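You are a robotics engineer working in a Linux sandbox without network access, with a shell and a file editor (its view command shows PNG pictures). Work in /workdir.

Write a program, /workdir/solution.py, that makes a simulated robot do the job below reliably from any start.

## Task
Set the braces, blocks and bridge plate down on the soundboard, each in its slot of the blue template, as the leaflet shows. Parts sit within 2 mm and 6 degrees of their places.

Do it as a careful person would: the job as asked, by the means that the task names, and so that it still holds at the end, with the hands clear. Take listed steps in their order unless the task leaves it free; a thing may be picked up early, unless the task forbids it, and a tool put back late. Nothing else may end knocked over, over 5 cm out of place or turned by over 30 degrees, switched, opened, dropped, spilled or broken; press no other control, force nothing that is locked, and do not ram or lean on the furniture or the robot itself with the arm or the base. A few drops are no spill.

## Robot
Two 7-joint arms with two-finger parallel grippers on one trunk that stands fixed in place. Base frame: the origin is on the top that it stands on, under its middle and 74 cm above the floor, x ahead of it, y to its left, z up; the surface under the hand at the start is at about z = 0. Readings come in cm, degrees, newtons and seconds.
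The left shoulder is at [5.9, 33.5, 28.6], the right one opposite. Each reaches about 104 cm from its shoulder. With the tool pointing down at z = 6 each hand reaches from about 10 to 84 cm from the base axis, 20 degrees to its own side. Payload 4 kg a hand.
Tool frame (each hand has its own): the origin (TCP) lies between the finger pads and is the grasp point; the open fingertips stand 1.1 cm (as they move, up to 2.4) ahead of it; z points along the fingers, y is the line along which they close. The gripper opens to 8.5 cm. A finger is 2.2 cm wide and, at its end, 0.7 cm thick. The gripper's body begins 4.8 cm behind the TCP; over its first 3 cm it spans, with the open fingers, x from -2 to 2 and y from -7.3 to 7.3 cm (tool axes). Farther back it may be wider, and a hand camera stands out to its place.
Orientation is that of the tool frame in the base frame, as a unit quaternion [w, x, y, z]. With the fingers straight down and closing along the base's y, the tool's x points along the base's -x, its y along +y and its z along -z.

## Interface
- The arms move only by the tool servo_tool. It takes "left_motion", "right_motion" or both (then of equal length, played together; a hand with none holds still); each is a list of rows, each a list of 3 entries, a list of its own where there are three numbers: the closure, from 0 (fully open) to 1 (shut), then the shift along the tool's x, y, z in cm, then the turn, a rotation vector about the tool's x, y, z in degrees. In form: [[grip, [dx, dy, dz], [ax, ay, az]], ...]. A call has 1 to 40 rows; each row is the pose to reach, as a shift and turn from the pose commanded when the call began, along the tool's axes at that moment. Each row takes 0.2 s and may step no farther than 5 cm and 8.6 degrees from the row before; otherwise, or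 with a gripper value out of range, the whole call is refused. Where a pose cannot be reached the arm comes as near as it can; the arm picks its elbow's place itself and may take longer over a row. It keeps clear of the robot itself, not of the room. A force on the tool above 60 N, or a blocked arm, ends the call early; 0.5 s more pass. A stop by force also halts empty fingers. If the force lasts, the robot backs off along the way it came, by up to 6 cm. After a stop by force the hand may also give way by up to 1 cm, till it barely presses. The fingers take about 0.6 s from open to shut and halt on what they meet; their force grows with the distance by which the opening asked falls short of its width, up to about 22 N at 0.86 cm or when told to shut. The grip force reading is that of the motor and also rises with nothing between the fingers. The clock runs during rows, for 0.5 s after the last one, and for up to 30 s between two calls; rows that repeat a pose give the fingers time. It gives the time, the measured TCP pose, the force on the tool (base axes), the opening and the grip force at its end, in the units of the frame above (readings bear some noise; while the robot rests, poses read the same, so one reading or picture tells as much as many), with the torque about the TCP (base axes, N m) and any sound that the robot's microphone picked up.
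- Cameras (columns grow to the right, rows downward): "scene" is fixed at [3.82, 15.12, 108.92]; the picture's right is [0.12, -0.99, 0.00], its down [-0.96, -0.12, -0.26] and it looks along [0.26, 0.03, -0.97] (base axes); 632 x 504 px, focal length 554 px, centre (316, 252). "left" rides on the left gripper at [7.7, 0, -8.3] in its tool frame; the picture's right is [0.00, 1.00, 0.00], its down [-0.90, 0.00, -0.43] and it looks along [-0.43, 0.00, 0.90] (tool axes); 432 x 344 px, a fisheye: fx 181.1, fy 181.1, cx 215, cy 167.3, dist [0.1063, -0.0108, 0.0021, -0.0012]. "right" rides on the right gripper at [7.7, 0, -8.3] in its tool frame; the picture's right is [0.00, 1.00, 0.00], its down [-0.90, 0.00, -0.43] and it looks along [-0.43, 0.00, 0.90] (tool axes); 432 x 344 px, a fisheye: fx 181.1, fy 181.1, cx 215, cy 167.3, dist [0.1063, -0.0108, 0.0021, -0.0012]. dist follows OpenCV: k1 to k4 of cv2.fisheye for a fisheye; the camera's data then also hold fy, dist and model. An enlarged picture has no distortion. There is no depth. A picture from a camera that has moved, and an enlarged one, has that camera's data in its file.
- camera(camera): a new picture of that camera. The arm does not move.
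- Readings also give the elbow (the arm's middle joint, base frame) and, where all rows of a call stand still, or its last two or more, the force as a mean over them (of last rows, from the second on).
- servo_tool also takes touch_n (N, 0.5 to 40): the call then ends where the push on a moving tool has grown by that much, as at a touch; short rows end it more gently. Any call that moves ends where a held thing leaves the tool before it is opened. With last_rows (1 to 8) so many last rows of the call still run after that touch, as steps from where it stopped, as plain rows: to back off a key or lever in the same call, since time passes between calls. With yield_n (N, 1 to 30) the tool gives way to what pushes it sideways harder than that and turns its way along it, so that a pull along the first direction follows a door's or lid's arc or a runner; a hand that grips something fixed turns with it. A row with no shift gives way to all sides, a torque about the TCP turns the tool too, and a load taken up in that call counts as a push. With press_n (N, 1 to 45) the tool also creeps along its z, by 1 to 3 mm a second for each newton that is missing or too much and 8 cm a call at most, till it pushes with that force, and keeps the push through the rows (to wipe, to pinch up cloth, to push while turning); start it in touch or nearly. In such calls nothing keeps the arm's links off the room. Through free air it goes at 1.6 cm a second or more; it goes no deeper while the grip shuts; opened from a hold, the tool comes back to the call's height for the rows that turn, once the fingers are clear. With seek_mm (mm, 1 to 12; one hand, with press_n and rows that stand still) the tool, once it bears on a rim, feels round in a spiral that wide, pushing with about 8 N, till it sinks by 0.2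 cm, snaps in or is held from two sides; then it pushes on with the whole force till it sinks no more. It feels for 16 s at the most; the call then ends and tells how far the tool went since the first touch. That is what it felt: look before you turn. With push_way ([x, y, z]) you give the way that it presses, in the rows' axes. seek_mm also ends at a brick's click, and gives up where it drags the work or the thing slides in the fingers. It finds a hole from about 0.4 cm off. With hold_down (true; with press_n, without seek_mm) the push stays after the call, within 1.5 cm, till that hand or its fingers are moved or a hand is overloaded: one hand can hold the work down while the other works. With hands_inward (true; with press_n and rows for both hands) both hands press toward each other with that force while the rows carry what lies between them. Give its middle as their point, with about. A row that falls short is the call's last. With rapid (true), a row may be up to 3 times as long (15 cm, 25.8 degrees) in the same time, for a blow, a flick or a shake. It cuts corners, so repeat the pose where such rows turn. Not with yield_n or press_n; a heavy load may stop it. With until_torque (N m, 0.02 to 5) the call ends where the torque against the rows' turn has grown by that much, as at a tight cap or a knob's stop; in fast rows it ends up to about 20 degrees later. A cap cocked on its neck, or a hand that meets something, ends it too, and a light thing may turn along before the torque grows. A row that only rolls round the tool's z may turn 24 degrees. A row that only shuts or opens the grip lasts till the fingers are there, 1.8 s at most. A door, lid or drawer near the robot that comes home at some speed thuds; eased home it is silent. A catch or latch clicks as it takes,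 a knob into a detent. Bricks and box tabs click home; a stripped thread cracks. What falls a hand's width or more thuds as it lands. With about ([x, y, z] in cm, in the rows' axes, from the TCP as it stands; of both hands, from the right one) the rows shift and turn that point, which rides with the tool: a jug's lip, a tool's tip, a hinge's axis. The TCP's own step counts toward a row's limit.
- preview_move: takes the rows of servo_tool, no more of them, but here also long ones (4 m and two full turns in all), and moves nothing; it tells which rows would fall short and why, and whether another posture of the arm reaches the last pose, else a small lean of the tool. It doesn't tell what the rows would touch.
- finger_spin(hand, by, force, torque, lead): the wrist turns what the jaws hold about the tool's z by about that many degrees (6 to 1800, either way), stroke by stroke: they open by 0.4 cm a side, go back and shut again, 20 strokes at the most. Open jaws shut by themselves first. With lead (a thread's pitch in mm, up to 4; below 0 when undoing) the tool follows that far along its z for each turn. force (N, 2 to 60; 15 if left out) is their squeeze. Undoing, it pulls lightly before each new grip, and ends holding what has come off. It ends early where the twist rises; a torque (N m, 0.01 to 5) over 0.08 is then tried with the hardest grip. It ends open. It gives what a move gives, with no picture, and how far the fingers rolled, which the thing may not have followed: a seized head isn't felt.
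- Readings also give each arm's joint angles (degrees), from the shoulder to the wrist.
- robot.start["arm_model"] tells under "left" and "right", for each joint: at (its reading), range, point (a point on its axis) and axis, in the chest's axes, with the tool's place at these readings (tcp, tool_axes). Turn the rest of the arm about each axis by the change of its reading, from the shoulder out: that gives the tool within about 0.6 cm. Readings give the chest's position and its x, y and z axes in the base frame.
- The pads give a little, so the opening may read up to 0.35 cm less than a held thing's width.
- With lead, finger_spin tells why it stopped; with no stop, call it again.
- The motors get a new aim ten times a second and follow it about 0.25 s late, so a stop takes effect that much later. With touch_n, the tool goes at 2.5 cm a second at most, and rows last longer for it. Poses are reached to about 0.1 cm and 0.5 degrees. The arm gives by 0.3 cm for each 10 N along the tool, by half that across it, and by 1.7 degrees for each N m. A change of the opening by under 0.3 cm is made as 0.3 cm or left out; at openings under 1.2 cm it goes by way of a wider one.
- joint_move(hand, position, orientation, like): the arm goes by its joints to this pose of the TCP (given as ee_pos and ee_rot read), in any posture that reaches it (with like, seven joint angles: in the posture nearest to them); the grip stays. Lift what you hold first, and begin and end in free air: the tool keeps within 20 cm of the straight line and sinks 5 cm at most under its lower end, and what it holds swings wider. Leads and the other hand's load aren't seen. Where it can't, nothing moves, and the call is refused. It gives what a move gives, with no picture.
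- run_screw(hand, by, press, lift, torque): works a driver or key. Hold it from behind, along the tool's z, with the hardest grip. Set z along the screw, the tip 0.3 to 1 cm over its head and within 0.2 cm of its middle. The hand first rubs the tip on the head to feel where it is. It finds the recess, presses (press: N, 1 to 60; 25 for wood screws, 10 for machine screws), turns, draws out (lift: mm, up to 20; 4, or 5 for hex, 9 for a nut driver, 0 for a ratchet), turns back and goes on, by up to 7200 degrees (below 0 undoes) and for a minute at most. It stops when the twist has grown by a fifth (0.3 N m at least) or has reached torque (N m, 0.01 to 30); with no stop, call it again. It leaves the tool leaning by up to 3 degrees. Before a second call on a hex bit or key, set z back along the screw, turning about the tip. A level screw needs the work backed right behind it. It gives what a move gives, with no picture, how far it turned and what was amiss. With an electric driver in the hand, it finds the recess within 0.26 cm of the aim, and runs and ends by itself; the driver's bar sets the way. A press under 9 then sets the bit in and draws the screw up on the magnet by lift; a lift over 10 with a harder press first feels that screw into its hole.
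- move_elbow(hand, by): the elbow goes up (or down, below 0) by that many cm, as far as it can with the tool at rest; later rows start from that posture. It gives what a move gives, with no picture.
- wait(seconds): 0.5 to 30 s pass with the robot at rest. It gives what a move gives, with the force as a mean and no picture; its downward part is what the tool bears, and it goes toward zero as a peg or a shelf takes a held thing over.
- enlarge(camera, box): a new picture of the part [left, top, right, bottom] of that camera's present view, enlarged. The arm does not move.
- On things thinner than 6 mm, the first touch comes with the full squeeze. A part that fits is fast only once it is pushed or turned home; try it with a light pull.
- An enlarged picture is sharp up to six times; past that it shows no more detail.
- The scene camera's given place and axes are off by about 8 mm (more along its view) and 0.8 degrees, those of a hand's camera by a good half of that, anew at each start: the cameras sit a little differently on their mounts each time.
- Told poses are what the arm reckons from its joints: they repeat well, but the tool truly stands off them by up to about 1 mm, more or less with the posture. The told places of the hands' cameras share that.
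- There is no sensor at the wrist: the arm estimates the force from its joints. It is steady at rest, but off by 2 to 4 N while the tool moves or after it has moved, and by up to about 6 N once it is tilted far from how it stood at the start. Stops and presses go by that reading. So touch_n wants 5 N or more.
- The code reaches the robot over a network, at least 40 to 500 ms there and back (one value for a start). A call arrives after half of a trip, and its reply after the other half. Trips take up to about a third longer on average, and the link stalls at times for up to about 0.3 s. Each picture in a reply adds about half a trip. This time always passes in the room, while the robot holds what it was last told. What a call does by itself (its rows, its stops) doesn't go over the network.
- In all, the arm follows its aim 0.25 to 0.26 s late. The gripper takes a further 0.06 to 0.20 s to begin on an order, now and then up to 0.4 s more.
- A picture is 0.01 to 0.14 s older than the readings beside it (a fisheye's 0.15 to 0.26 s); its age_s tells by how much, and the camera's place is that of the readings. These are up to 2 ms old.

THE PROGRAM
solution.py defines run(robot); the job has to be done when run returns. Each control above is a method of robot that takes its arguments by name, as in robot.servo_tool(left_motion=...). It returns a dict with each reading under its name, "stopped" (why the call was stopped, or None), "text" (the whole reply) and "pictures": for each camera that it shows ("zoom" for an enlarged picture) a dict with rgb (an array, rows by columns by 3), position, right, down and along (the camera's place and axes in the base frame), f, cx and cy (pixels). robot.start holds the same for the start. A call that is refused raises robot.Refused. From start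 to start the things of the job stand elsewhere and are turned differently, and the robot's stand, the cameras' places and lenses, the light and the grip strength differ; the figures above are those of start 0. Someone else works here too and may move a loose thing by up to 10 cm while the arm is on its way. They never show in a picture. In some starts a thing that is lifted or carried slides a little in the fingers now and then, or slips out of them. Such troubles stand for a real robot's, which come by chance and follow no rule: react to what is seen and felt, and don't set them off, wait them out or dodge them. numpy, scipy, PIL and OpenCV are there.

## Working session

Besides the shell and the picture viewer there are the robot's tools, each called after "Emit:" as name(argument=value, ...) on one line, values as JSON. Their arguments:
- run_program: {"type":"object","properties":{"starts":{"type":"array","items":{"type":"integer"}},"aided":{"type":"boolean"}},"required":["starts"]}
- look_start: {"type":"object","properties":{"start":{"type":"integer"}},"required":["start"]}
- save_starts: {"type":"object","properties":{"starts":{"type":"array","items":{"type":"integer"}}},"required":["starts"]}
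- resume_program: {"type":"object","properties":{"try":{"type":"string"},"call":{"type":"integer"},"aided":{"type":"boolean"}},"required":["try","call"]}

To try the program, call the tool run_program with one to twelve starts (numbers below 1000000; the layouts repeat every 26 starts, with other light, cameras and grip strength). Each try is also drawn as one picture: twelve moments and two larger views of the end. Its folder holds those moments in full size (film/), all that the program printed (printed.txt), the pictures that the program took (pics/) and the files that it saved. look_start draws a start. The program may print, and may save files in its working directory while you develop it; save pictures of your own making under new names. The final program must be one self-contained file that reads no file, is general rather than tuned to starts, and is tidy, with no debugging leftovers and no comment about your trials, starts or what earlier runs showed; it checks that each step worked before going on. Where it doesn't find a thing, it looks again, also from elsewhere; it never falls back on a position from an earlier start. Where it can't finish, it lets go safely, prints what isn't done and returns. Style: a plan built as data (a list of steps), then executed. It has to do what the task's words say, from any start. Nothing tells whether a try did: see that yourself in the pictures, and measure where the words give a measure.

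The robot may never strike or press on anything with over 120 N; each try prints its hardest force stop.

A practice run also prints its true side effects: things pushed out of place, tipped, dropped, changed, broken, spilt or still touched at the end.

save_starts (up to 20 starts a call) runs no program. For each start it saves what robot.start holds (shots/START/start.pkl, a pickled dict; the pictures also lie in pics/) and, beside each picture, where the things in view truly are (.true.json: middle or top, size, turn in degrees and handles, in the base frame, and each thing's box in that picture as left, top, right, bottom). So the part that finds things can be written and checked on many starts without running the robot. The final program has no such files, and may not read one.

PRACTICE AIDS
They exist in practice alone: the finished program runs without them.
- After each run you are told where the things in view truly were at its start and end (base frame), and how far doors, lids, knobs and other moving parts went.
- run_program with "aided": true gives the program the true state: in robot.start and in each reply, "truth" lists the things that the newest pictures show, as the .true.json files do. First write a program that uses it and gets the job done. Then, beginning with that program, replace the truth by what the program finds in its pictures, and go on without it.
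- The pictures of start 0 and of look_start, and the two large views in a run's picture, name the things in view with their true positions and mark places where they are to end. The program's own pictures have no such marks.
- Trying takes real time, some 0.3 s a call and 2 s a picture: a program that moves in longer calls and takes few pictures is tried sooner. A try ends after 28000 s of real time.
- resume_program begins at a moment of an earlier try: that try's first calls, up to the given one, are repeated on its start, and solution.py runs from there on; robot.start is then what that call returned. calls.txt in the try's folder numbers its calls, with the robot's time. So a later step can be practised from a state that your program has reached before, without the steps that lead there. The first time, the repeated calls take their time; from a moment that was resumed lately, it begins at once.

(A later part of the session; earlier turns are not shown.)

```bash
cd /workdir; cat src/10_geometry* src/20_model* src/30_arm*
```

```text
"""Braces a guitar soundboard: every part goes into its slot of the blue template.

Lengths are in cm, angles in degrees; a pose is a 4 x 4 matrix in the base frame.
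The hand cameras are calibrated on the template, the parts are found by colour and
measured by their edges, and each one is lined up with its slot as the camera sees both.
"""
import contextlib
import copy
import functools
import itertools
from collections import Counter
from dataclasses import dataclass, replace

import cv2
import numpy as np
from scipy.interpolate import CubicSpline
from scipy.spatial.distance import cdist
from scipy.spatial.transform import Rotation


# ---------------------------------------------------------------- geometry

def rot(turn):
    """The rotation matrix of a rotation vector."""
    return cv2.Rodrigues(np.radians(np.asarray(turn, float)))[0]


def turn_of(matrix):
    """The rotation vector of a rotation matrix or a pose."""
    return Rotation.from_matrix(matrix[:3, :3]).as_rotvec(degrees=True)


def pose(shift=(0, 0, 0), turn=(0, 0, 0)):
    out = np.eye(4)
    out[:3, :3], out[:3, 3] = rot(turn), shift
    return out


def flat(x, y, z, yaw):
    return pose((x, y, z), (0, 0, yaw))


def from_axes(origin, axes):
    out = np.eye(4)
    out[:3, :3], out[:3, 3] = Rotation.from_matrix(np.transpose(axes)).as_matrix(), origin
    return out


def inv(frame):
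    out = np.eye(4)
    out[:3, :3], out[:3, 3] = frame[:3, :3].T, -frame[:3, 3] @ frame[:3, :3]
    return out


def move(frame, points):
    return np.asarray(points) @ frame[:3, :3].T + frame[:3, 3]


def local(frame, points):
    return (np.asarray(points) - frame[:3, 3]) @ frame[:3, :3]


def shifted(frame, shift):
    return pose(shift) @ frame


def raised(frame, by):
    return shifted(frame, (0, 0, by))


def between(a, b, share):
    """The pose that far along the straight way from a to b."""
    step = inv(a) @ b
    return a @ pose(step[:3, 3] * share, turn_of(step) * share)


def heading(vector):
    return np.degrees(np.arctan2(vector[1], vector[0]))


def wrap(angle, period=360):
    return (angle + period / 2) % period - period / 2


def unit(vectors):
    return vectors / np.maximum(np.linalg.norm(vectors, axis=-1, keepdims=True), 1e-9)


def gap_between(a, b):
    """How far two poses are apart: distance and angle."""
    return np.linalg.norm(a[:3, 3] - b[:3, 3]), np.linalg.norm(turn_of(inv(a) @ b))


def along_sides(polygon, spacing, margin):
    """Points on the sides of a closed polygon, clear of its corners, and the sides' directions."""
    points, ways = [], []
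    for a, b in zip(polygon, np.roll(polygon, -1, axis=0)):
        length = np.linalg.norm(b - a)
        if length > 2 * margin:
            runs = np.linspace(margin, length - margin, max(3, int(length / spacing)))
            points += [a + unit(b - a) * run for run in runs]
            ways += [unit(b - a)] * len(runs)
    return np.array(points), np.array(ways)


def robust_fit(errors, start, spread, scale, rounds=4):
    """Gauss-Newton on errors(x), with outliers weighed down and a prior of `spread` about zero."""
    x = np.array(start, float)
    first = errors(x)
    slopes = np.array([(errors(x + 1e-4 * step) - first) / 1e-4 for step in np.eye(len(x))]).T
    prior = np.diag(1 / np.square(spread))
    for _ in range(rounds):
        miss = errors(x)
        weight = 1 / (scale ** 2 + miss ** 2)
        x -= np.linalg.solve(slopes.T @ (slopes * weight[:, None]) + prior,
                             slopes.T @ (weight * miss) + prior @ x)
    return x


POINTING_DOWN = pose(turn=(0, 180, 0))
HALF_TURN = pose(turn=(0, 0, 180))


# ---------------------------------------------------------------- the parts and the template

BOARD_TOP = 1.2
TEMPLATE_TOP = 1.85
SLOT_DEPTH = 0.4
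SLOT_PLAY = 0.05
NOTCH_X = 2.26
REST_SIZE = (4.4, 3.2, 0.8)


@dataclass(eq=False)
class Shape:
    """A kind of part. Its frame lies in the middle of the underside, with x along it and z up."""
    name: str
    corners: np.ndarray      # the first four go round the underside
    pale: bool               # spruce, or else a dark wood
    tip_height: float        # where the fingertips take it, over the underside
    reversible: bool = True  # fits its slot either way round
    notch_z: float = 0       # the height of the middle of its notch, which lies at NOTCH_X

    def size(self):
        return np.ptp(self.corners, axis=0)


def rectangle(length, width, z):
    return np.array([(x * length / 2, y * width / 2, z) for x, y in ((-1, -1), (1, -1), (1, 1), (-1, 1))])


def cuboid(length, width, height):
    return np.vstack([rectangle(length, width, 0), rectangle(length, width, height)])


def brace(name, length, width, height, notch_z=0):
    ridge = rectangle(length - 2 * min(0.22 * length, 3.5), width, height)
    return Shape(name, np.vstack([cuboid(length, width, 0.6), ridge]), True, 0.6, not notch_z, notch_z)


PLATE = Shape("bridge plate", np.array([(x, y, z) for z in (0, 0.5) for x, y in
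                                        ((-2.8, -1.2), (2.8, -1.2), (5.2, 1.2), (-5.2, 1.2))]),
              pale=False, tip_height=0.12, reversible=False)
SHORT_BRACE = brace("short brace", 3.4, 0.6, 1.3)
WIDE_BRACE = brace("wide cross brace", 23.8, 0.9, 1.5, notch_z=1.1)
SLIM_BRACE = brace("slim cross brace", 23.8, 0.7, 1.5, notch_z=0.35)
LONG_TONE_BAR = brace("long tone bar", 13.26, 0.6, 1.4)
SHORT_TONE_BAR = brace("short tone bar", 10.0, 0.6, 1.4)
TRANSVERSE_BAR = brace("transverse bar", 15.6, 0.9, 1.7)
TAIL_BLOCK = Shape("tail block", cuboid(3.8, 1.4, 5), pale=False, tip_height=2.2)
NECK_BLOCK = Shape("neck block", cuboid(4.6, 2.6, 5), pale=False, tip_height=2.2)


@dataclass(eq=False)
class Step:
    """A part and its slot. The template's frame lies on top at the crossing, x toward the neck."""
    shape: Shape
    x: float
    y: float
    yaw: float

    @property
    def seat(self):
        return flat(self.x, self.y, -SLOT_DEPTH, self.yaw)

    @property
    def rim(self):
        corners = self.shape.corners[:4]
        ahead, behind = (unit(np.roll(corners, by, axis=0) - corners) for by in (-1, 1))
        outward = -(ahead + behind) / np.cross(ahead, behind)[:, 2:]
        return move(raised(self.seat, SLOT_DEPTH), corners + SLOT_PLAY * outward)


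# In the order of the leaflet.
PLAN = [
    Step(PLATE, -5.407, 0, 90),
    Step(SHORT_BRACE, 8.06, 4.16, 0),
    Step(SHORT_BRACE, 8.06, -4.16, 0),
    Step(SHORT_BRACE, -2.024, 5.99, 45),
    Step(SHORT_BRACE, -4.726, 8.694, 45),
    Step(SHORT_BRACE, -2.024, -5.99, -45),
    Step(SHORT_BRACE, -4.726, -8.694, -45),
    Step(WIDE_BRACE, -1.6, -1.6, 45),
    Step(SLIM_BRACE, -1.6, 1.6, -45),
    Step(LONG_TONE_BAR, -9.71, 0.5, 101.31),
    Step(SHORT_TONE_BAR, -12.51, -1.3, 101.53),
    Step(TRANSVERSE_BAR, 10.915, 0, 90),
    Step(TAIL_BLOCK, -15.815, 0, 90),
    Step(NECK_BLOCK, 14.12, 0, 90),
]

# The board, and on it the two bouts of the soundboard: the middle of the underside, and the size.
BOARD = [(pose((x, 0, -TEMPLATE_TOP)), size) for x, size in
         ((-0.5, (37, 28, BOARD_TOP)), (-8.5, (18.6, 25.8, TEMPLATE_TOP)), (8, (17.2, 19.8, TEMPLATE_TOP)))]
HALF_OUTLINE = [(16.3, 0), (16.04, 4.18), (14.13, 8.11), (9.36, 9.51), (3.91, 8.44), (-0.29, 9.32),
                (-3.97, 11.41), (-7.17, 12.47), (-10.8, 12.33), (-14.56, 10.15), (-16.89, 5.51), (-17.51, 0)]


def template_outline():
    """Clockwise, so that the blue lies to the right of it, as of the slots' rims."""
    knots = [(x, -y, 0) for x, y in HALF_OUTLINE] + [(x, y, 0) for x, y in HALF_OUTLINE[-2::-1]]
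    curve = CubicSpline(np.linspace(0, 1, len(knots)), knots, bc_type="periodic")
    return curve(np.linspace(0, 1, 480, endpoint=False))


OUTLINE = template_outline()
SOUNDHOLE = np.array([move(flat(5.91, 0, 0, angle), (3.1, 0, 0)) for angle in range(0, 360, 8)])


def template_edges():
    """Points on the edges of the blue, and the edges' directions."""
    runs = [along_sides(step.rim, 0.22, 0.18) for step in PLAN]
    runs += [(curve, unit(np.roll(curve, -1, axis=0) - np.roll(curve, 1, axis=0)))
             for curve in (OUTLINE, SOUNDHOLE)]
    points, ways = (np.vstack(column) for column in zip(*runs))
    off_crossing = np.linalg.norm(points, axis=1) > 0.9
    return points[off_crossing], ways[off_crossing]


TEMPLATE_EDGES = template_edges()


def template_map(filled, cleared, wider=0):
    """A function that tells which points lie over an area of the template's plane, drawn from polygons."""
    area = np.zeros((800, 800), np.uint8)
    for polygons, value in ((filled, 1), (cleared, 0)):
        for polygon in polygons:
            cv2.fillPoly(area, [(polygon[:, :2] * 20 + 400).round().astype(np.int32)], value)
    area = cv2.distanceTransform(1 - area, cv2.DIST_L2, 3) <= wider * 20

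    def covers(points):
        columns, rows = np.moveaxis((points[..., :2] * 20 + 400).round().clip(0, 799).astype(int), -1, 0)
        return area[rows, columns]

    return covers


on_blue = template_map([OUTLINE], [SOUNDHOLE] + [step.rim for step in PLAN])
on_soundboard = template_map([OUTLINE], [SOUNDHOLE], wider=0.4)
on_board = template_map([move(BOARD[0][0], rectangle(*BOARD[0][1]))], [])


@dataclass(eq=False)
class Stance:
    """A way in which a shape can lie on a level surface."""
    shape: Shape
    frame: np.ndarray  # of the part, over the middle of the face that it lies on
    standing: bool

    def size(self):
        return np.ptp(move(self.frame, self.shape.corners), axis=0)


@functools.cache
def stances_of(shape):
    """Standing first, then fallen."""
    length, width, height = shape.size
    fallen = [pose((0, height / 2, width / 2), (90, 0, 0)), pose((-height / 2, 0, length / 2), (0, 90, 0))]
    return [Stance(shape, pose(), True)] + [Stance(shape, frame, False)
                                            for frame in fallen[:0 if shape is PLATE else 1 if shape.pale else 2]]


def standing(shape):
    return stances_of(shape)[0]


@dataclass(eq=False)
class Part:
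    stance: Stance
    foot: np.ndarray            # the middle of the face that it lies on
    facing_known: bool = False  # of a cross brace: its notch has been seen

    @property
    def shape(self):
        return self.stance.shape

    @property
    def frame(self):
        return self.foot @ self.stance.frame

    @property
    def corners(self):
        return move(self.frame, self.shape.corners)

    @property
    def middle(self):
        return move(self.foot, (0, 0, self.stance.size[2] / 2))


# ---------------------------------------------------------------- the robot's shape

FULL_OPENING = 8.5
PAD_WIDTH = 2.2
LENS = np.array((7.7, 0, -8.3))
LENS_AXIS = np.array((-0.43, 0, 0.9))
PARKING = np.array((0, -20, 0, 75, 0, 90, 0.0))  # high over its own foot, out of the other arm's way


def tip_reach(opening):
    """How far the fingertips stand ahead of the TCP: they swing on a parallel linkage."""
    return np.sqrt(5.715 ** 2 - (opening / 2 - 0.49) ** 2) - 3.265


def beads(a, b, radius, spacing=None):
    """Spheres (x, y, z, radius) along a line."""
    count = int(np.linalg.norm(np.subtract(b, a)) / (spacing or radius * 0.7)) + 2
    return np.c_[np.linspace(a, b, count), np.full(count, radius)]


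def as_spheres(points):
    points = np.reshape(points, (-1, 3))
    return np.c_[points, np.zeros(len(points))]


def placed(frames, spheres):
    """The spheres, riding on one pose or on each of many."""
    centres = spheres[:, :3] @ np.swapaxes(frames[..., :3, :3], -1, -2) + frames[..., None, :3, 3]
    return np.concatenate([centres, np.broadcast_to(spheres[:, 3:], centres[..., :1].shape)], axis=-1)


def lowest(spheres):
    return (spheres[:, 2] - spheres[:, 3]).min()


@functools.cache
def hand_shape(opening):
    """Spheres that fill the gripper and its cameras, in the tool frame."""
    half, tip = opening / 2, tip_reach(opening)
    swing = np.arcsin(3.76 / 5.715) - np.arcsin((half - 0.49) / 5.715) - np.radians(6.8)
    knuckle = (3.06 + 3.17 * np.cos(swing), -8.35 + 3.17 * np.sin(swing))
    joint = (half + 2.55, tip - 5.1)
    finger = [beads((-1.05, half + out, tip - up), (1.05, half + out, tip - up), 0.05, 0.6)
              for up in (0.05, 0.6, 1.2, 1.8) for out in (0.05, 0.68 + 0.3 * up)]
    for x in (-0.6, 0.6):
        finger += [beads((x, half + 0.8, tip - 2.6), (x, *joint), 0.8, 0.8),
                   beads((x, *joint), (x, *knuckle), 0.85, 0.8),
                   beads((x, *knuckle), (x, 3.06, -8.35), 0.8, 1.2),
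                   beads((2 * x, half + 0.8, tip - 3.6), (2 * x, 1.3, -7.7), 0.8, 1.5)]
    finger = np.vstack(finger)
    return np.vstack([finger, finger * (1, -1, 1, 1),
                      beads((0, -1.8, -6.8), (0, 1.8, -6.8), 2.0),
                      beads((0, 0, -10.5), (0, 0, -17), 4.0),
                      beads((5.3, -2.8, -15.1), (5.3, 2.8, -15.1), 2.1),
                      beads((4.0, 0, -11.5), (7.0, 0, -10.5), 1.2),
                      [(8.7, 0, -10, 2.3)]])


def loaded_hand(opening, shape, held):
    """The spheres of the gripper, and points along the edges of the part that it holds at the pose `held`."""
    points = np.vstack([along_sides(ring, 1.0, 0)[0] for ring in (shape.corners[:4], shape.corners[-4:])])
    return np.vstack([hand_shape(round(opening, 1)), as_spheres(move(held, points))])


HAND_ROUGHLY = np.array([(0, 0, -1, 4.5), (0, -4, -6, 4), (0, 4, -6, 4), (2, 0, -14, 6.5), (8, 0, -10, 3)])
CAMERA_POST = np.vstack([beads((0, 0, 0), (0, 0, 8), 5.2, 2), beads((0, 0, 12), (-22, 0, 100), 3.0, 3),
                         beads((-10, -1.5, 12), (6.6, -1.5, 12), 1.8, 2), beads((-10, 1.5, 12), (6.6, 1.5, 12), 1.8, 2)])


class Chain:
    """The joints of one arm."""

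    def __init__(self, model, chest):
        self.zero = np.array(model["at"], float)
        self.points = move(chest, model["point"])
        self.axes = unit(np.array(model["axis"]) @ chest[:3, :3].T)
        self.tool = chest @ from_axes(model["tcp"], model["tool_axes"])
        self.range = np.array(model["range"], float)
        self.handy_range = (np.maximum(self.range[:, 0] + 3, (-180, -60, -120, 30, -120, -20, -180)),
                            self.range[:, 1] - 3)
        self.shoulder = np.r_[self.points[0, :2], self.points[1, 2]]
        self.upper, self.fore = (np.linalg.norm(self.points[a] - self.points[a + 2]) for a in (1, 3))
        self.hand = np.linalg.norm(self.tool[:3, 3] - self.points[5])
        foot = self.shoulder * (1, 1, 0)
        self.column = np.vstack([beads(foot, foot + (0, 0, 17), 4.8, 1.7),
                                 beads(foot - (1.5, 0, 0), foot - (1.5, 0, -9), 4.2, 3),
                                 beads(foot + (0, 0, 21), self.shoulder, 6.0)])

    def forward(self, angles):
        """The tool's pose, and a point and the axis of each joint; for one posture or many."""
        turns = np.subtract(angles, self.zero)[..., None] * self.axes
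        links = np.zeros(turns.shape[:-1] + (4, 4))
        links[..., :3, :3] = Rotation.from_rotvec(turns.reshape(-1, 3), True).as_matrix().reshape(turns.shape + (3,))
        links[..., :3, 3] = self.points - (links[..., :3, :3] @ self.points[..., None])[..., 0]
        links[..., 3, 3] = 1
        for joint in range(1, 7):
            links[..., joint, :, :] = links[..., joint - 1, :, :] @ links[..., joint, :, :]
        points = (links[..., :3, :3] @ self.points[..., None])[..., 0] + links[..., :3, 3]
        return links[..., 6, :, :] @ self.tool, points, (links[..., :3, :3] @ self.axes[..., None])[..., 0]

    def slack(self, angles):
        """The least distance of a joint from the end of its range."""
        return min((angles - self.range[:, 0]).min(), (self.range[:, 1] - angles).min())

    def follow(self, goal, angles):
        """The posture next to `angles`, with the same swivel, that puts the tool at `goal`; or None."""
        angles, free = np.array(angles, float), [0, 1, 3, 4, 5, 6]
        for _ in range(15):
            tool, points, axes = self.forward(angles)
            miss = np.r_[goal[:3, 3] - tool[:3, 3], np.radians(turn_of(goal @ inv(tool))) * 30]
            if np.linalg.norm(miss) < 0.03:
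                return angles
            slopes = np.c_[np.cross(axes, tool[:3, 3] - points), axes * 30].T[:, free]
            step = np.degrees(slopes.T @ np.linalg.solve(slopes @ slopes.T + np.eye(6), miss))
            angles[free] += step * min(1, 30 / abs(step).max())
        return None

    def posture(self, goal, swivel=0):
        """An elbow-up posture for `goal`, well within the joints' ranges; or None."""
        reach = goal[:3, 3] - self.hand * goal[:3, 2] - self.shoulder
        span = np.linalg.norm(reach)
        cosine = (span ** 2 - self.upper ** 2 - self.fore ** 2) / (2 * self.upper * self.fore)
        if not np.cos(np.radians(self.range[3, 1] - 2)) < cosine < 0.96:
            return None
        bend = np.degrees(np.arccos(cosine))
        lift = np.degrees(np.arcsin(reach[2] / span) + np.arccos(
            (span ** 2 + self.upper ** 2 - self.fore ** 2) / (2 * span * self.upper)))
        angles = np.array([heading(reach) * self.axes[0, 2], 90 - lift, swivel, bend, 0, 90 + lift - bend, 0])
        tool, _, axes = self.forward(angles)
        angles[6] = heading((inv(tool) @ goal)[:2, 0]) * np.sign(axes[6] @ tool[:3, 2])
        angles = self.follow(goal, angles)
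        return None if angles is None or self.slack(wrap(angles)) < 3 else wrap(angles)

    def body(self, angles, riding):
        """Spheres of the upper arm, forearm and wrist, and of what rides on the tool, for each posture."""
        tools, points, _ = self.forward(np.atleast_2d(angles))
        links = []
        for a, b, shares, radius in ((1, 3, np.linspace(0.5, 1, 5), 6.3), (3, 5, np.linspace(0, 1, 8), 5.0),
                                     (5, 6, np.linspace(0, 1, 7), 4.3)):
            centres = points[:, a, None] + shares[:, None] * (points[:, b] - points[:, a])[:, None]
            links.append(np.dstack([centres, np.full(centres.shape[:2], radius)]))
        return np.concatenate(links + [placed(tools, riding)], axis=1)
```

```bash
cd /workdir; cat src/40_vision* src/45_parts*
```

```text
# ---------------------------------------------------------------- pictures

TABLE_COLOUR = np.float32((1.27, 1, 0.75))


class Camera:
    """How a camera truly sits against its told pose, and its colour cast."""

    def __init__(self, picture):
        self.offset = np.eye(4)
        rgb = cv2.blur(picture["rgb"], (5, 5)).reshape(-1, 3).astype(np.float32)
        red, green, blue = rgb.T
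        wood = rgb[(red > 60) & (red < 245) & (red > 1.35 * blue) & (red > 1.15 * green)]
        cast = np.median(wood / wood[:, 1:2], axis=0) if len(wood) > 200 else TABLE_COLOUR
        self.gains = TABLE_COLOUR / cast


class View:
    """A hand's picture, with its colour cast taken out."""

    def __init__(self, picture, camera, tool):
        self.picture, self.camera, self.tool = picture, camera, tool
        self.told = from_axes(move(tool, LENS), [picture["right"], picture["down"], picture["along"]])
        self.rgb = cv2.GaussianBlur(picture["rgb"] * camera.gains, (0, 0), 0.6)
        self.hidden = None  # the mask of what the robot hides

    @property
    def eye(self):
        return self.told @ self.camera.offset

    def pixels(self, rays):
        """Where points in the camera's frame show."""
        lens = self.picture
        if lens.get("model") == "fisheye":
            side = np.linalg.norm(rays[..., :2], axis=-1, keepdims=True) + 1e-9
            angle = np.arctan2(side, rays[..., 2:])
            offsets = rays[..., :2] / side * angle * np.polyval([*lens["dist"][::-1], 1], angle ** 2)
        else:
            offsets = rays[..., :2] / np.maximum(rays[..., 2:], 1e-3)
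        return offsets * lens["f"] + (lens["cx"], lens["cy"])

    def project(self, points):
        return self.pixels(local(self.eye, points))

    def rays(self, pixels):
        """The directions in which an enlarged picture's pixels look."""
        offsets = (pixels - (self.picture["cx"], self.picture["cy"])) / self.picture["f"]
        return unit(offsets @ self.eye[:3, :2].T + self.eye[:3, 2])

    def on_plane(self, pixels, z):
        rays = self.rays(pixels)
        return self.eye[:3, 3] + rays * ((z - self.eye[2, 3]) / np.minimum(rays[..., 2:], -0.05))

    def grain(self, point):
        """The size of a pixel at that point."""
        return np.maximum(local(self.eye, point)[..., 2], 1) / self.picture["f"]

    def outline(self, corners):
        """The outline of a convex solid, clockwise in the picture."""
        return cv2.convexHull(self.project(corners).astype(np.float32))[:, 0]

    def cover(self, solids):
        """The mask of convex solids, each given by its corners."""
        mask = np.zeros(self.rgb.shape[:2], np.uint8)
        for corners in solids:
            if local(self.eye, corners)[:, 2].max() > 1:
                cv2.fillConvexPoly(mask, (self.outline(corners).clip(-1e5, 1e5) * 8).astype(np.int32), 1, shift=3)
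        return mask

    def behind(self, spheres):
        """The mask of what spheres hide."""
        height, width = self.rgb.shape[:2]
        rays = self.rays(np.dstack(np.meshgrid(np.arange(1.5, width, 4), np.arange(1.5, height, 4))))
        centres, radii = spheres[:, :3] - self.eye[:3, 3], spheres[:, 3] + 0.15
        grazing = (centres ** 2).sum(axis=1) - radii ** 2
        hit = (rays @ centres[grazing > 1].T > np.sqrt(grazing[grazing > 1])).any(axis=-1)
        return cv2.resize(cv2.dilate(hit.astype(np.uint8), None), (width, height), interpolation=cv2.INTER_NEAREST)

    def spared(self, mask, points):
        """Which points show outside the mask."""
        pixels = self.project(points)
        columns, rows = np.moveaxis(pixels.round().clip(0, np.subtract(mask.shape[::-1], 1)).astype(int), -1, 0)
        return self.holds(pixels) & (mask[rows, columns] == 0)

    def sees_well(self, point, slant=48):
        """Whether the camera is near enough to a point, and steeply enough over it, to measure a part there."""
        way = self.eye[:3, 3] - point
        return np.linalg.norm(way) < min(45, way[2] / np.cos(np.radians(slant)))

    def holds(self, pixels):
        return ((pixels > 1) & (pixels < np.subtract(self.rgb.shape[1::-1], 2))).all(axis=-1)

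    def colours(self, pixels):
        """The colours at a 2D array of pixels; black outside the picture."""
        return cv2.remap(self.rgb, pixels.clip(-9, 9999).astype(np.float32), None, cv2.INTER_LINEAR)


def is_blue(rgb):
    return (rgb[..., 2] > 1.08 * rgb[..., 0] + 3) & (rgb[..., 1] > rgb[..., 0])


def is_wood(rgb):
    return rgb[..., 0] > 1.25 * rgb[..., 2] + 6


def blueness(rgb):
    """About zero on all woods."""
    return rgb[..., 2] - 0.62 * rgb[..., 0]


def paleness(rgb):
    """Zero on the table, also in shade or glare; above on spruce, below on the dark woods."""
    return rgb @ np.float32((-0.47, 1, -0.54)) / (rgb.mean(axis=-1) + 10)


def greenness(rgb):
    """Lower on the blocks than on anything round them."""
    return (rgb[..., 1] - rgb[..., 0]) / (rgb[..., 1] + rgb[..., 0] + 10)


def floor_grid(cell, z=0.0):
    """Points on a level plane over all of the table that can be reached; x by rows, y by columns."""
    x, y = np.meshgrid(np.arange(-25, 95, cell), np.arange(-75, 110, cell), indexing="ij")
    return np.dstack([x, y, np.full_like(x, z)])


@dataclass
class Edges:
    """Points of a model, and where across its edges a view shows them."""
    view: View
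    points: np.ndarray
    pixels: np.ndarray
    normals: np.ndarray  # in cm a pixel

    def errors(self, frame, eye):
        return ((self.view.pixels(local(eye, move(frame, self.points))) - self.pixels) * self.normals).sum(axis=1)


def trace(view, frame, points, ways, reach, tone, accept):
    """Looks for edges within `reach`: the tone steps up to the right of their ways.

    accept(inner, outer) judges the colours on both sides.
    """
    if not len(points):
        return Edges(view, points, points[:, :2], points[:, :2])
    pixels, scale = view.project(move(frame, points)), 1 / view.grain(move(frame, points))
    along = unit(view.project(move(frame, points + 0.01 * ways)) - pixels)
    across = along[:, ::-1] * (-1, 1)
    steps = np.linspace(-1, 1, 33)
    spans = np.maximum(reach * scale, 3.5)
    lines = pixels[:, None] + (across * spans[:, None])[:, None] * steps[:, None]
    colours = np.mean([view.colours(lines + along[:, None] * side) for side in (-1, 0, 1)], axis=0)
    tones = tone(colours)
    rise = tones - (tones[:, :5].mean(axis=1) + tones[:, -5:].mean(axis=1))[:, None] / 2
    last = np.minimum(32 - np.argmax(rise[:, ::-1] < 0, axis=1), 31)
    low, high = (rise[np.arange(len(rise)), last + by] for by in (0, 1))
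    found = steps[last] - low / np.maximum(high - low, 1e-6) / 16
    good = (view.holds(lines).all(axis=1) & (abs(found) < 0.75)
            & accept(colours[:, :5].mean(axis=1), colours[:, -5:].mean(axis=1)))
    return Edges(view, points[good], (pixels + across * (found * spans)[:, None])[good],
                 (across / scale[:, None])[good])


def wood_on_blue(inner, outer):
    return is_blue(outer) & ((blueness(inner) < 0.3 * blueness(outer)) | (inner[..., 0] > inner[..., 2] + 10))


def block_on_anything(inner, outer):
    return greenness(inner) < np.minimum(-0.13, greenness(outer) - 0.04)


def grown(mask, by):
    return cv2.dilate(mask, None, iterations=by)


# ---------------------------------------------------------------- seeing the template

def spot_template(views):
    """The template's rough pose, from the pattern of blue and wood; None where no view shows it."""
    cell, half = 0.4, 56
    grid = floor_grid(cell, TEMPLATE_TOP)
    pattern = np.zeros((2 * half + 1, 2 * half + 1), np.float32)
    cells = [(curve[:, 1::-1] / cell + half).round().astype(np.int32)
             for curve in [OUTLINE * 1.1, OUTLINE, SOUNDHOLE] + [step.rim for step in PLAN]]
    for index, polygon in enumerate(cells):
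        cv2.fillPoly(pattern, [polygon], 1 if index == 1 else -2)
    pattern /= abs(pattern).sum()
    best = 0.3, None
    for view in views:
        colours = view.colours(view.project(grid))
        seen = is_blue(colours).astype(np.float32) - is_wood(colours)
        for yaw in range(0, 360, 3):
            turned = cv2.warpAffine(pattern, cv2.getRotationMatrix2D((half, half), yaw, 1), pattern.shape)
            _, score, _, (column, row) = cv2.minMaxLoc(cv2.matchTemplate(seen, turned, cv2.TM_CCORR))
            if score > best[0]:
                best = score, flat(*grid[row + half, column + half], yaw)
    return best[1]


def trace_template(view, template, reach, hidden):
    points, ways = TEMPLATE_EDGES
    free = view.spared(hidden, move(template, points))
    return trace(view, template, points[free], ways[free], reach, blueness, wood_on_blue)


def calibrate(views, template, solids):
    """Fits the camera's offset and the template's pose to views from several sides.

    Returns that pose, or None where the views do not agree.
    """
    camera = views[0].camera
    spread = np.r_[[0.4] * 3, [0.5] * 3, 2, 2, 4, ([0.04] * 3 + [0.08] * 3) * len(views)]
    x = np.zeros(len(spread))

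    def frames(x):
        return [pose(own[:3]) @ template @ flat(x[6], x[7], 0, x[8]) @ pose(turn=own[3:])
                for own in x[9:].reshape(-1, 6)]

    def errors(x):
        return np.concatenate([edges.errors(frame, edges.view.told @ pose(x[:3], x[3:6]))
                               for edges, frame in zip(traced, frames(x))])

    for reach in (1.2, 0.8, 0.5, 0.3, 0.25):
        camera.offset = pose(x[:3], x[3:6])
        traced = [trace_template(view, frame, reach, grown(view.hidden | view.cover(solids), 4))
                  for view, frame in zip(views, frames(x))]
        x = robust_fit(errors, x, spread, reach / 10)
    camera.offset = pose(x[:3], x[3:6])
    agree = np.median(abs(errors(x))) < 0.03 and min(len(edges.points) for edges in traced) > 80
    return template @ flat(x[6], x[7], 0, x[8]) if agree else None


# ---------------------------------------------------------------- seeing the loose parts

STANCES = [stance for shape in dict.fromkeys(step.shape for step in PLAN) if shape is not SLIM_BRACE
           for stance in stances_of(shape)]


class Patch:
    """Pixels of pale or of dark wood in a view, within the mask `clear` where such wood would show."""

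    def __init__(self, view, pale, mask, clear):
        self.view, self.pale, self.mask, self.clear = view, pale, mask & clear, clear

    def pixels(self):
        return np.argwhere(self.mask)[:, ::-1]

    def border(self):
        return grown(1 - self.mask, 1) & self.mask

    def rim(self):
        """The pixels of its border where it is seen to end."""
        return np.argwhere(self.border & ~grown(1 - self.clear, 2))[:, ::-1]

    def without(self, mask):
        return Patch(self.view, self.pale, self.mask, self.clear & (1 - mask))

    def pieces(self, bridging):
        """Its connected pieces; gaps of twice `bridging` pixels, and narrow strips out of sight, do not part them."""
        joined = grown(self.mask, bridging) | (grown(self.mask, 4 * bridging) & (1 - self.clear))
        labels = cv2.connectedComponents(joined)[1] * self.mask
        return [Patch(self.view, self.pale, np.uint8(labels == label), self.clear)
                for label in np.flatnonzero(np.bincount(labels.ravel()) > 40) if label]

    def at(self, part):
        """The pieces of it that overlap the part."""
        labels = cv2.connectedComponents(self.mask)[1]
        met = labels[(self.view.cover([part.corners]) & self.mask) > 0]
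        return Patch(self.view, self.pale, np.uint8(np.isin(labels, np.unique(met))), self.clear)

    def in_sight(self, part, beyond=0):
        """Which points along the part, and that far beyond its ends, could show."""
        runs = np.linspace(-1, 1, 21) * (part.stance.size[0] / 2 + beyond)
        return self.view.spared(1 - self.clear, part.middle + np.outer(runs, part.foot[:3, 0]))

    def overlap(self, part):
        """The share that the patch and the part's outline have in common."""
        model = self.view.cover([part.corners]) & self.clear
        return cv2.countNonZero(model & self.mask) / max(cv2.countNonZero(model | self.mask), 1)

    def match(self, part):
        """The overlap, less a toll on the widest gap between the outlines, which tells slender parts apart."""
        if not self.pale:
            return self.overlap(part) - 0.14
        model = self.view.cover([part.corners]) & self.clear
        gap = max(cv2.distanceTransform(1 - a, cv2.DIST_L2, 3)[b > 0].max(initial=0)
                  for a, b in ((model, self.mask), (self.mask, model)))
        return self.overlap(part) - 0.7 * max(0, gap - 1.5) * self.view.grain(part.middle)

    def slid(self, part):
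        """The part, slid and turned on the level till its outline lies on the patch's."""
        def foot(x):
            middle = part.middle * (1, 1, 0)
            return flat(*(middle + (x[0], x[1], 0)), x[2]) @ shifted(part.foot, -middle)

        def errors(x):
            polygon = self.view.outline(move(foot(x), corners))
            normals = unit(np.roll(polygon, -1, axis=0) - polygon)[:, ::-1] * (1, -1)
            return (rim @ normals.T - (polygon * normals).sum(axis=1)).max(axis=1)

        rim, corners, x = self.rim[::len(self.rim) // 300 + 1], local(part.foot, part.corners), np.zeros(3)
        for scale in (4, 2, 1, 1):
            x = robust_fit(errors, x, (2, 2, 20), scale, rounds=2)
        return replace(part, foot=foot(x))

    def fitted(self, part, rested):
        """The part where it explains the patch, resting on what lies under it there."""
        for _ in range(2):
            part = self.slid(part)
            resting, sight = rested(part), self.view.eye[:3, 3] - part.middle
            rise = resting.middle[2] - part.middle[2]
            if abs(rise) < 0.05:
                return resting
            part = replace(resting, foot=shifted(resting.foot, sight * (1, 1, 0) * rise / sight[2]))
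        return self.slid(part)

    def guesses(self, stance):
        """The two likeliest ways in which a shape in that stance could make the patch."""
        spots = self.view.on_plane(self.pixels[::3], stance.size[2] / 2 + 0.4)[:, :2]
        axes = np.linalg.eigh(np.cov(spots.T))[1]
        runs = spots @ axes
        middle = axes @ (runs.min(axis=0) + runs.max(axis=0)) / 2
        length = stance.size.max()
        if not 0.7 * length < np.ptp(runs[:, 1]) < 1.15 * length + (1 if self.pale else 3):
            return []
        turns = (0, 180) if length > 6 or self.pale else range(0, 180, 15)
        parts = [Part(stance, flat(*middle, 0.4, heading(axes[:, 1]) + turn)) for turn in turns]
        return sorted(parts, key=self.overlap)[-2:]

    def recognised(self, rested):
        """The part that explains the patch; or None. Its ends must show, and a fallen one must show from above."""
        def merit(part):
            shown = self.in_sight(part, beyond=0.7 if self.pale else 0)
            sighted = shown[0] and shown[-1] and shown.mean() > 0.6
            return self.match(part) - 0.05 * (not part.stance.standing) if sighted else 0

        if len(self.rim) < max(12, 0 if self.pale else 0.85 * self.border.sum()):
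            return None
        parts = [self.fitted(guess, rested) for stance in STANCES if stance.shape.pale == self.pale
                 for guess in self.guesses(stance)]
        best = max(parts, key=merit, default=None)
        if best and merit(best) > 0.68 and (best.stance.standing or self.view.sees_well(best.middle, slant=28)):
            return best
        return None


def woods(view, template):
    """All the pale and all the dark wood that a view shows, apart from the table's and the board's own."""
    hidden, pixels = view.hidden, np.dstack(np.meshgrid(*map(np.arange, view.rgb.shape[1::-1])))
    top, low = (local(template, view.on_plane(pixels, z)) for z in (TEMPLATE_TOP, BOARD_TOP))
    blue = on_blue(top)
    spruce = grown(np.uint8((on_soundboard(top) | on_soundboard(low)) & ~blue), 2)
    board = grown(view.cover([move(template @ BOARD[0][0], cuboid(*BOARD[0][1]))]), 2) > 0
    tone = cv2.GaussianBlur(paleness(view.rgb), (0, 0), 0.5)
    plain = is_wood(view.rgb) & (hidden == 0) & (spruce == 0)
    table_tone, board_tone = (np.median(np.r_[tone[zone & plain & (abs(tone - usual) < 0.025)], [usual] * 3000])
                              for zone, usual in ((~board, 0), (board, 0.032)))
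    limit = np.where(blue, 0.01, np.where(board, board_tone + 0.019, table_tone + 0.027))
    woody = view.rgb[..., 0] > 1.1 * view.rgb[..., 2] + 1
    pale, dark = (cv2.morphologyEx(cv2.medianBlur(np.uint8(mask & woody), 3), cv2.MORPH_CLOSE, None)
                  for mask in (tone > limit, tone < table_tone - 0.028))
    return Patch(view, True, pale, 1 - (hidden | spruce)), Patch(view, False, dark, 1 - hidden)


def notch_evidence(view, part):
    """How much more of the table than of spruce shows where the part should have its notch."""
    _, width, height = part.shape.size
    near = np.sign(local(part.frame, view.eye[:3, 3])[1]) * width / 2
    y, z = (near, 0.3) if part.shape.notch_z < height / 2 else (-near, 1.25)
    runs = np.linspace(-0.5, 0.5, 11)[:, None] + np.linspace(-0.2, 0.2, 5)
    tones = [paleness(view.colours(view.project(move(part.frame, np.dstack(
        [x + runs, np.full_like(runs, y), np.full_like(runs, z)])))).mean(axis=1)).min() for x in (NOTCH_X, -NOTCH_X)]
    return tones[1] - tones[0]


# ---------------------------------------------------------------- seeing a part over the template

def silhouette(view, frame, corners, spacing=0.12):
    """Points of a convex solid on its outline in the view, and the outline's directions there."""
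    order = cv2.convexHull(view.project(move(frame, corners)).astype(np.float32), returnPoints=False)[:, 0]
    return along_sides(corners[order[::-1]], spacing, 0.1)


def fit_template(view, template, solids):
    """The template's pose as this view shows it; or None."""
    x, hidden = np.zeros(4), grown(view.hidden | view.cover(solids), 5)
    for reach in (0.4, 0.25):
        edges = trace_template(view, template @ flat(*x), reach, hidden)
        if len(edges.points) < 30:
            return None
        x = robust_fit(lambda x: edges.errors(template @ flat(*x), view.eye), x, (0.3, 0.3, 0.05, 0.4), 0.03)
    return template @ flat(*x)


def fit_held(view, frame, shape):
    """The pose of a part that the fingers hold by its sides, as it shows against the blue; or None."""
    def slipped(x):
        return frame @ flat(x[0], x[1], 0, x[2])

    def errors(x):
        return edges.errors(slipped(x), view.eye)

    x = np.zeros(3)
    for reach in (0.6, 0.35, 0.2):
        edges = trace(view, slipped(x), *silhouette(view, slipped(x), shape.corners), reach, blueness, wood_on_blue)
        if len(edges.points) < 4:
            return None
        x = robust_fit(errors, x, (0.5, 0.05, 0.5), reach / 7)
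    beyond_end = np.sign(local(frame, view.eye[:3, 3])[0]) * (shape.size[0] / 2 + 0.4)
    end_in_view = view.holds(view.project(move(frame, (beyond_end, 0, 0.5))))
    fitting, on_end = abs(errors(x)) < 0.04, abs(errors(x + (1, 0, 0)) - errors(x)) > 0.25
    found = fitting.mean() > 0.5 and abs(x[0]) < 0.45 and (not end_in_view or (fitting & on_end).sum() > 1)
    return slipped(x) if found else None


def ground_behind(eye, points):
    """Where the lines of sight through the points meet the template; all in its frame."""
    return eye + (points - eye) * (eye[2] / (eye[2] - points[:, 2:]))


def shows_seated(view, template, step, others):
    """Whether a view from the side shows the part's upper outline where it belongs; None if it cannot tell."""
    seat, eye = template @ step.seat, local(template, view.eye[:3, 3])
    points, ways = silhouette(view, seat, np.vstack([local(step.seat, step.rim), step.shape.corners[4:]]))
    chosen = (points[:, 2] > SLOT_DEPTH + 0.05) & view.spared(grown(view.hidden, 6), move(seat, points))
    if step.shape in (TAIL_BLOCK, NECK_BLOCK):
        chosen &= abs(ways[:, 0]) > 0.7
        tolerance, colours = 0.11, (greenness, block_on_anything)
    else:
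        behind = ground_behind(eye, move(step.seat, points))
        chosen &= (on_blue(behind) & on_blue(behind + 0.45 * unit((behind - eye) * (1, 1, 0)))
                   & view.spared(grown(view.cover(others), 6), move(seat, points)))
        tolerance, colours = 0.09, (blueness, wood_on_blue)
    if chosen.sum() < 8:
        return None
    miss = abs(trace(view, seat, points[chosen], ways[chosen], 0.25, *colours).errors(seat, view.eye))
    return (miss < tolerance + 0.5 * view.grain(seat[:3, 3])).sum() > 0.65 * chosen.sum()
```

```bash
cd /workdir; cat src/50_room* src/60_hand*
```

```text
# ---------------------------------------------------------------- what stands in the way

LEAFLET_LEAN = 0.45  # cm backward for each cm of height
TRAVEL_FLOOR = 5.5   # over the tallest part
HOVER_FLOOR = TRAVEL_FLOOR + 1.5
TABLE_GRID = floor_grid(1.0)
JOINT_SWEEP = np.array((1, 1, 0.8, 0.8, 0.5, 0.5, 0.2))  # how much each joint moves the arm about


class Walls:
    """The walls and the leaflet, taken to stand where the wood of the table is seen to end."""

    def __init__(self, views, template):
        grid = floor_grid(0.5)
        seen = np.any([is_wood(view.colours(view.project(grid))) for view in views], axis=0)
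        _, labels = cv2.connectedComponents(cv2.morphologyEx(seen.astype(np.uint8), cv2.MORPH_OPEN, None))
        by_board = np.linalg.norm(grid - template[:3, 3], axis=2) < 18
        table = labels == np.argmax(np.bincount(labels[by_board], minlength=2)[1:]) + 1
        askew = wrap(heading(template[:2, 0]), 90)
        self.sides = [self.side(grid[table], flat(0, 0, 0, askew + way)) for way in (0, 90, -90)]
        ends = np.where(table, grid[..., 0], -99).max(axis=0)
        ends = cv2.morphologyEx(ends[None], cv2.MORPH_CLOSE, np.ones((1, 5)))[0]
        inside = (ends > template[0, 3] + 10) & (grid[0, :, 1] < self.sides[1][1] - 6)
        self.leaflet = np.c_[ends, grid[0, :, 1]][inside][::2]

    @staticmethod
    def side(points, frame):
        """The line along the frame's x that the wood reaches over 12 cm at least: normal and offset."""
        ahead, aside, _ = local(frame, points).T
        strips = np.round(aside)
        return frame[:3, 0], sorted(ahead[strips == strip].max() for strip in np.unique(strips))[-12]

    def gaps(self, spheres):
        x, y, z, radius = spheres.T
        gaps = np.min([offset - spheres[:, :3] @ normal for normal, offset in self.sides], axis=0) - radius
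        near = x + radius + 3 > self.leaflet[:, 0].min() + LEAFLET_LEAN * z
        ahead = self.leaflet[:, 0] + (LEAFLET_LEAN * z - x)[near, None]
        apart = np.hypot(np.maximum(ahead, 0) / np.hypot(1, LEAFLET_LEAN), self.leaflet[:, 1] - y[near, None])
        gaps[near] = np.minimum(gaps[near], apart.min(axis=1) - radius[near])
        return gaps


def gaps_to_box(spheres, foot, size):
    """How far each sphere is from a box, given by the middle of its underside."""
    beyond = abs(local(foot, spheres[:, :3]) - (0, 0, size[2] / 2)) - np.divide(size, 2)
    return np.linalg.norm(np.maximum(beyond, 0), axis=1) + np.minimum(beyond.max(axis=1), 0) - spheres[:, 3]


def gaps_to_spheres(spheres, others):
    return (cdist(spheres[:, :3], others[:, :3]) - others[:, 3]).min(axis=1) - spheres[:, 3]


class Room:
    """All that is known to stand about. Its gaps are what is left over a safety margin."""

    def __init__(self, hands, template, walls):
        self.hands, self.template, self.walls = hands, template, walls
        self.fixed = np.vstack([CAMERA_POST] + [hand.chain.column for hand in hands])
        self.loose, self.seated = [], {}
        self.rests = None  # the plate's rest, in a list, once the plate has been seen
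        self.bare = np.zeros(TABLE_GRID.shape[:2], bool)

    @property
    def parts(self):
        return self.loose + list(self.seated.values())

    def other(self, hand):
        return self.hands[hand is self.hands[0]]

    def boxes(self, skip=None):
        return ([(part.foot, part.stance.size) for part in self.parts if part is not skip]
                + [(foot, REST_SIZE) for foot in self.rests or []])

    def rested(self, part):
        """The part, let down onto whatever is under it."""
        level = flat(*part.foot[:2, 3], 0, heading(part.foot[:2, 0]))
        if part.shape is PLATE and self.rests is None:
            return replace(part, foot=raised(level, REST_SIZE[2]))
        runs = np.linspace(-1, 1, 41) * (part.stance.size[0] / 2 - 0.3)
        points = move(level, np.outer(runs, (1, 0, 0)))
        spots = local(self.template, points)
        tops = np.where(on_soundboard(spots), TEMPLATE_TOP, BOARD_TOP * on_board(spots))
        for foot, size in self.boxes():
            under = (abs(local(foot, points)[:, :2]) < np.divide(size[:2], 2)).all(axis=1)
            tops[under] = np.maximum(tops[under], foot[2, 3] + size[2])
        slopes = np.linspace(-0.5, 0.5, 201)
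        lifts = (tops - np.outer(slopes, runs)).max(axis=1)
        best = np.argmin(lifts + 0.01 * abs(slopes))
        return replace(part, foot=raised(level, lifts[best]) @ pose(turn=(0, -heading((1, slopes[best])), 0)))

    def gap_to_furniture(self, spheres):
        return min(self.walls.gaps(spheres).min() - 0.8, gaps_to_spheres(spheres, self.fixed).min() - 0.5)

    def gap_to_parts(self, point):
        return min((gaps_to_box(as_spheres(point), *box)[0] for box in self.boxes()), default=np.inf)

    def gap_to_boxes(self, spheres, skip=None):
        boxes = self.boxes(skip) + [(self.template @ foot, size) for foot, size in BOARD]
        return min(gaps_to_box(spheres, *box).min() for box in boxes)

    def gap_to_things(self, spheres, skip=None):
        """To the parts, the board and the table."""
        low = spheres[spheres[:, 2] - spheres[:, 3] < 9]
        return min(self.gap_to_boxes(low, skip), lowest(low)) - 0.08 if len(low) else 3.0

    def without(self, *parts):
        room = copy.copy(self)
        room.loose = [other for other in self.loose if other not in parts]
        return room

    def bare_spots(self):
        return TABLE_GRID[::3, ::3][self.bare[::3, ::3]]

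    def is_bare(self, spheres):
        """Whether the table has been seen bare all round under the spheres."""
        rows, columns = (spheres[:, :2] - TABLE_GRID[0, 0, :2]).round().astype(int).T
        inner = cv2.erode(self.bare.astype(np.uint8), None, iterations=2, borderValue=0)
        return inner[rows.clip(0, len(inner) - 1), columns.clip(0, inner.shape[1] - 1)].all()

    def gap_in_travel(self, hand, postures, riding, other_at=PARKING):
        spheres = hand.chain.body(postures, riding).reshape(-1, 4)
        other = self.other(hand).chain.body(other_at, HAND_ROUGHLY)[0]
        return min(self.gap_to_furniture(spheres), lowest(spheres) - TRAVEL_FLOOR,
                   gaps_to_spheres(spheres, other).min() - 2)

    def route(self, hand, start, goal, *setting):
        """The postures by which the arm gets from `start` to `goal` in straight joint moves; or None.

        Where the straight move is not free, two random trees grow toward each other.
        """
        needed = min(1.0, self.gap_in_travel(hand, [start, goal], *setting)) - 0.25

        def free(a, b):
            postures = np.linspace(a, b, int(abs(a - b).max() / 2.5) + 2)[::-1]
            if hand.refused and cdist(postures[:-1], hand.refused).min() < 6:
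                return False
            return all(self.gap_in_travel(hand, postures[first::4], *setting) > needed for first in (0, 2, 1, 3)
                       if first < len(postures))

        def grow(ways, aim):
            """Adds steps toward `aim` to a tree. Returns the way there, if it gets there."""
            way = ways[np.argmin(np.linalg.norm(([way[-1] for way in ways] - aim) * JOINT_SWEEP, axis=1))]
            for stop in np.linspace(way[-1], aim, int(np.linalg.norm((way[-1] - aim) * JOINT_SWEEP) / 12) + 2)[1:]:
                if not free(way[-1], stop):
                    return None
                way = way + [stop]
                ways.append(way)
            return way

        if free(start, goal):
            return [goal]
        if not free(goal, goal):
            return None
        trees, chance = ([[start]], [[goal]]), np.random.default_rng(0)
        for attempt in range(1500):
            own, other = trees[attempt % 2], trees[1 - attempt % 2]
            near = chance.choice([own[chance.integers(len(own))][-1], start + chance.random() * (goal - start)])
            count = len(own)
            grow(own, np.clip(near + chance.normal(0, min(10 + attempt / 5, 35), 7), *hand.chain.handy_range))
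            joined = grow(other, own[-1][-1]) if len(own) > count else None
            if joined:
                way = (own[-1] + joined[-2::-1])[::-1 if attempt % 2 else 1]
                stops, index = [], 0
                while index < len(way) - 1:
                    index = next(ahead for ahead in range(len(way) - 1, index, -1)
                                 if ahead == index + 1 or free(way[index], way[ahead]))
                    stops.append(way[index])
                return stops
        return None


# ---------------------------------------------------------------- driving a hand

class Trouble(Exception):
    """Something did not go as it should; the step may be tried again, after a look at the place `near`."""

    def __init__(self, why, near=None):
        super().__init__(why)
        self.near = near


class Slip(Trouble):
    """A part has left the fingers."""


class Hand:
    """An arm with its gripper and camera, and the latest readings of it."""

    def __init__(self, robot, name):
        start = robot.start
        self.robot, self.name = robot, name
        self.chain = Chain(start["arm_model"][name], from_axes(start["chest position"], start["chest axes"]))
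        self.camera = Camera(start["pictures"][name])
        self.asked, self.refused = FULL_OPENING, []  # the opening asked for, and postures that the arm refused
        self.load, self.held, self.span = None, None, 0  # the part in the hand, its pose there and its width
        self.read(start)
        self.aim = self.tool
        self.overview = View(start["pictures"][name], self.camera, self.tool)

    def read(self, reply):
        axes = Rotation.from_quat(np.roll(reply[f"{self.name}_ee_rot"], -1)).as_matrix().T
        self.tool = from_axes(reply[f"{self.name}_ee_pos"], axes)
        self.angles = np.array(reply[f"{self.name}_joint angles"], float)
        self.opening = reply[f"{self.name}_gripper_width"]
        self.force = np.array(reply[f"{self.name}_force"], float)
        self.stopped = reply["stopped"]
        if self.stopped:
            self.aim = self.tool
        if self.load is not None and self.opening < self.span - 0.35:
            dropped, self.load = self.load, None
            raise Slip(f"the {dropped.shape.name} slipped out of the fingers", near=self.tool[:3, 3])

    @property
    def riding(self):
        """Spheres of the gripper and its load, in the tool frame."""
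        if self.load is None:
            return hand_shape(round(self.opening, 1))
        return loaded_hand(self.opening, self.load.shape, self.held)

    def play(self, poses, **options):
        """Goes through the poses, a row each. Returns whether the call ran to its end."""
        steps = [inv(self.aim) @ goal for goal in poses]
        rows = [[1 - self.asked / FULL_OPENING, step[:3, 3].tolist(), turn_of(step).tolist()] for step in steps]
        reply = self.robot.servo_tool(**{f"{self.name}_motion": rows}, **options)
        self.aim = poses[-1]
        self.read(reply)
        return not self.stopped

    def slide(self, goal, stride=1.5, **options):
        """Goes straight to `goal`, by `stride` cm a row at most."""
        distance, angle = gap_between(self.aim, goal)
        count = min(40, int(max(distance / stride, angle / 4)) + 1)
        return self.play([between(self.aim, goal, (row + 1) / count) for row in range(count)], **options)

    def set_opening(self, opening):
        self.asked = min(opening, FULL_OPENING)
        self.play([self.aim])

    def grip(self, width):
        """Closes gently on something that wide. Returns whether the fingers found it."""
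        for opening in (width + 0.3, width - 0.2, 0):
            self.set_opening(opening)
        self.span = self.opening
        return abs(self.opening - width) < 0.14

    def release(self, opening):
        self.load = None
        self.set_opening(opening)

    def swing(self, angles, goal, leg=50):
        """Goes by the joints to the pose `goal` in the posture `angles`. Returns whether the arm took the way.

        The legs are short enough to be straight; where the arm refuses one, it is offered shorter ones.
        """
        count = int(abs((angles - self.angles) * (1, 1, 1, 1, 1, 1, 0.4)).max() / leg) + 1
        for share, like in enumerate(np.linspace(self.angles, angles, count + 1)[1:], 1):
            aim = goal if share == count else self.chain.forward(like)[0]
            try:
                reply = self.robot.joint_move(
                    hand=self.name, position=aim[:3, 3].tolist(), like=like.tolist(),
                    orientation=np.roll(Rotation.from_matrix(aim[:3, :3]).as_quat(), 1).tolist())
            except self.robot.Refused:
                if leg > 15:
                    return self.swing(angles, goal, 15)
                self.refused.append(like)
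                return False
            self.aim = aim
            self.read(reply)
            if self.stopped:
                raise Trouble(f"the {self.name} arm was stopped: {self.stopped}")
        return True

    def over(self, goal):
        """Goes level till the tool stands over `goal`."""
        self.slide(raised(goal, self.aim[2, 3] - goal[2, 3]))

    def settle(self, goal):
        """Goes to `goal`, and makes up for half of what the arm falls short while that is much."""
        self.slide(goal)
        for _ in range(3):
            distance, angle = gap_between(self.tool, goal)
            if distance < 0.06 and angle < 0.25:
                break
            self.play([self.aim @ inv(self.tool) @ between(self.tool, goal, 0.5)])
            self.aim = goal

    def rise(self):
        """Goes straight up to the height of travel."""
        lacking = HOVER_FLOOR - lowest(placed(self.tool, self.riding))
        if lacking > 1:
            self.slide(raised(self.aim, lacking))

    def look_round(self):
        """Takes a new whole picture from higher up."""
        self.slide(raised(self.aim, 5))
        self.read(self.robot.wait(seconds=0.5))
        self.overview = View(self.robot.camera(camera=self.name)["pictures"][self.name], self.camera, self.tool)

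    def pixels(self, tool, points):
        """Where points show in the whole picture, with the tool at that pose."""
        return self.overview.project(move(self.overview.tool, local(tool, points)))

    def look(self, points):
        """Comes to rest and takes an enlarged picture of the points, as far as the camera sees them."""
        self.read(self.robot.wait(seconds=0.5))
        pixels, size = self.pixels(self.tool, points), self.overview.rgb.shape[1::-1]
        low, high = np.clip([pixels.min(axis=0), pixels.max(axis=0)], (95, 0), (size[0] - 95, 235))
        side = max(*(high - low), 72)
        corner = np.clip((low + high - side) / 2, 0, np.subtract(size, side))
        reply = self.robot.enlarge(camera=self.name, box=np.r_[corner, corner + side].astype(int).tolist())
        return View(reply["pictures"]["zoom"], self.camera, self.tool)
```

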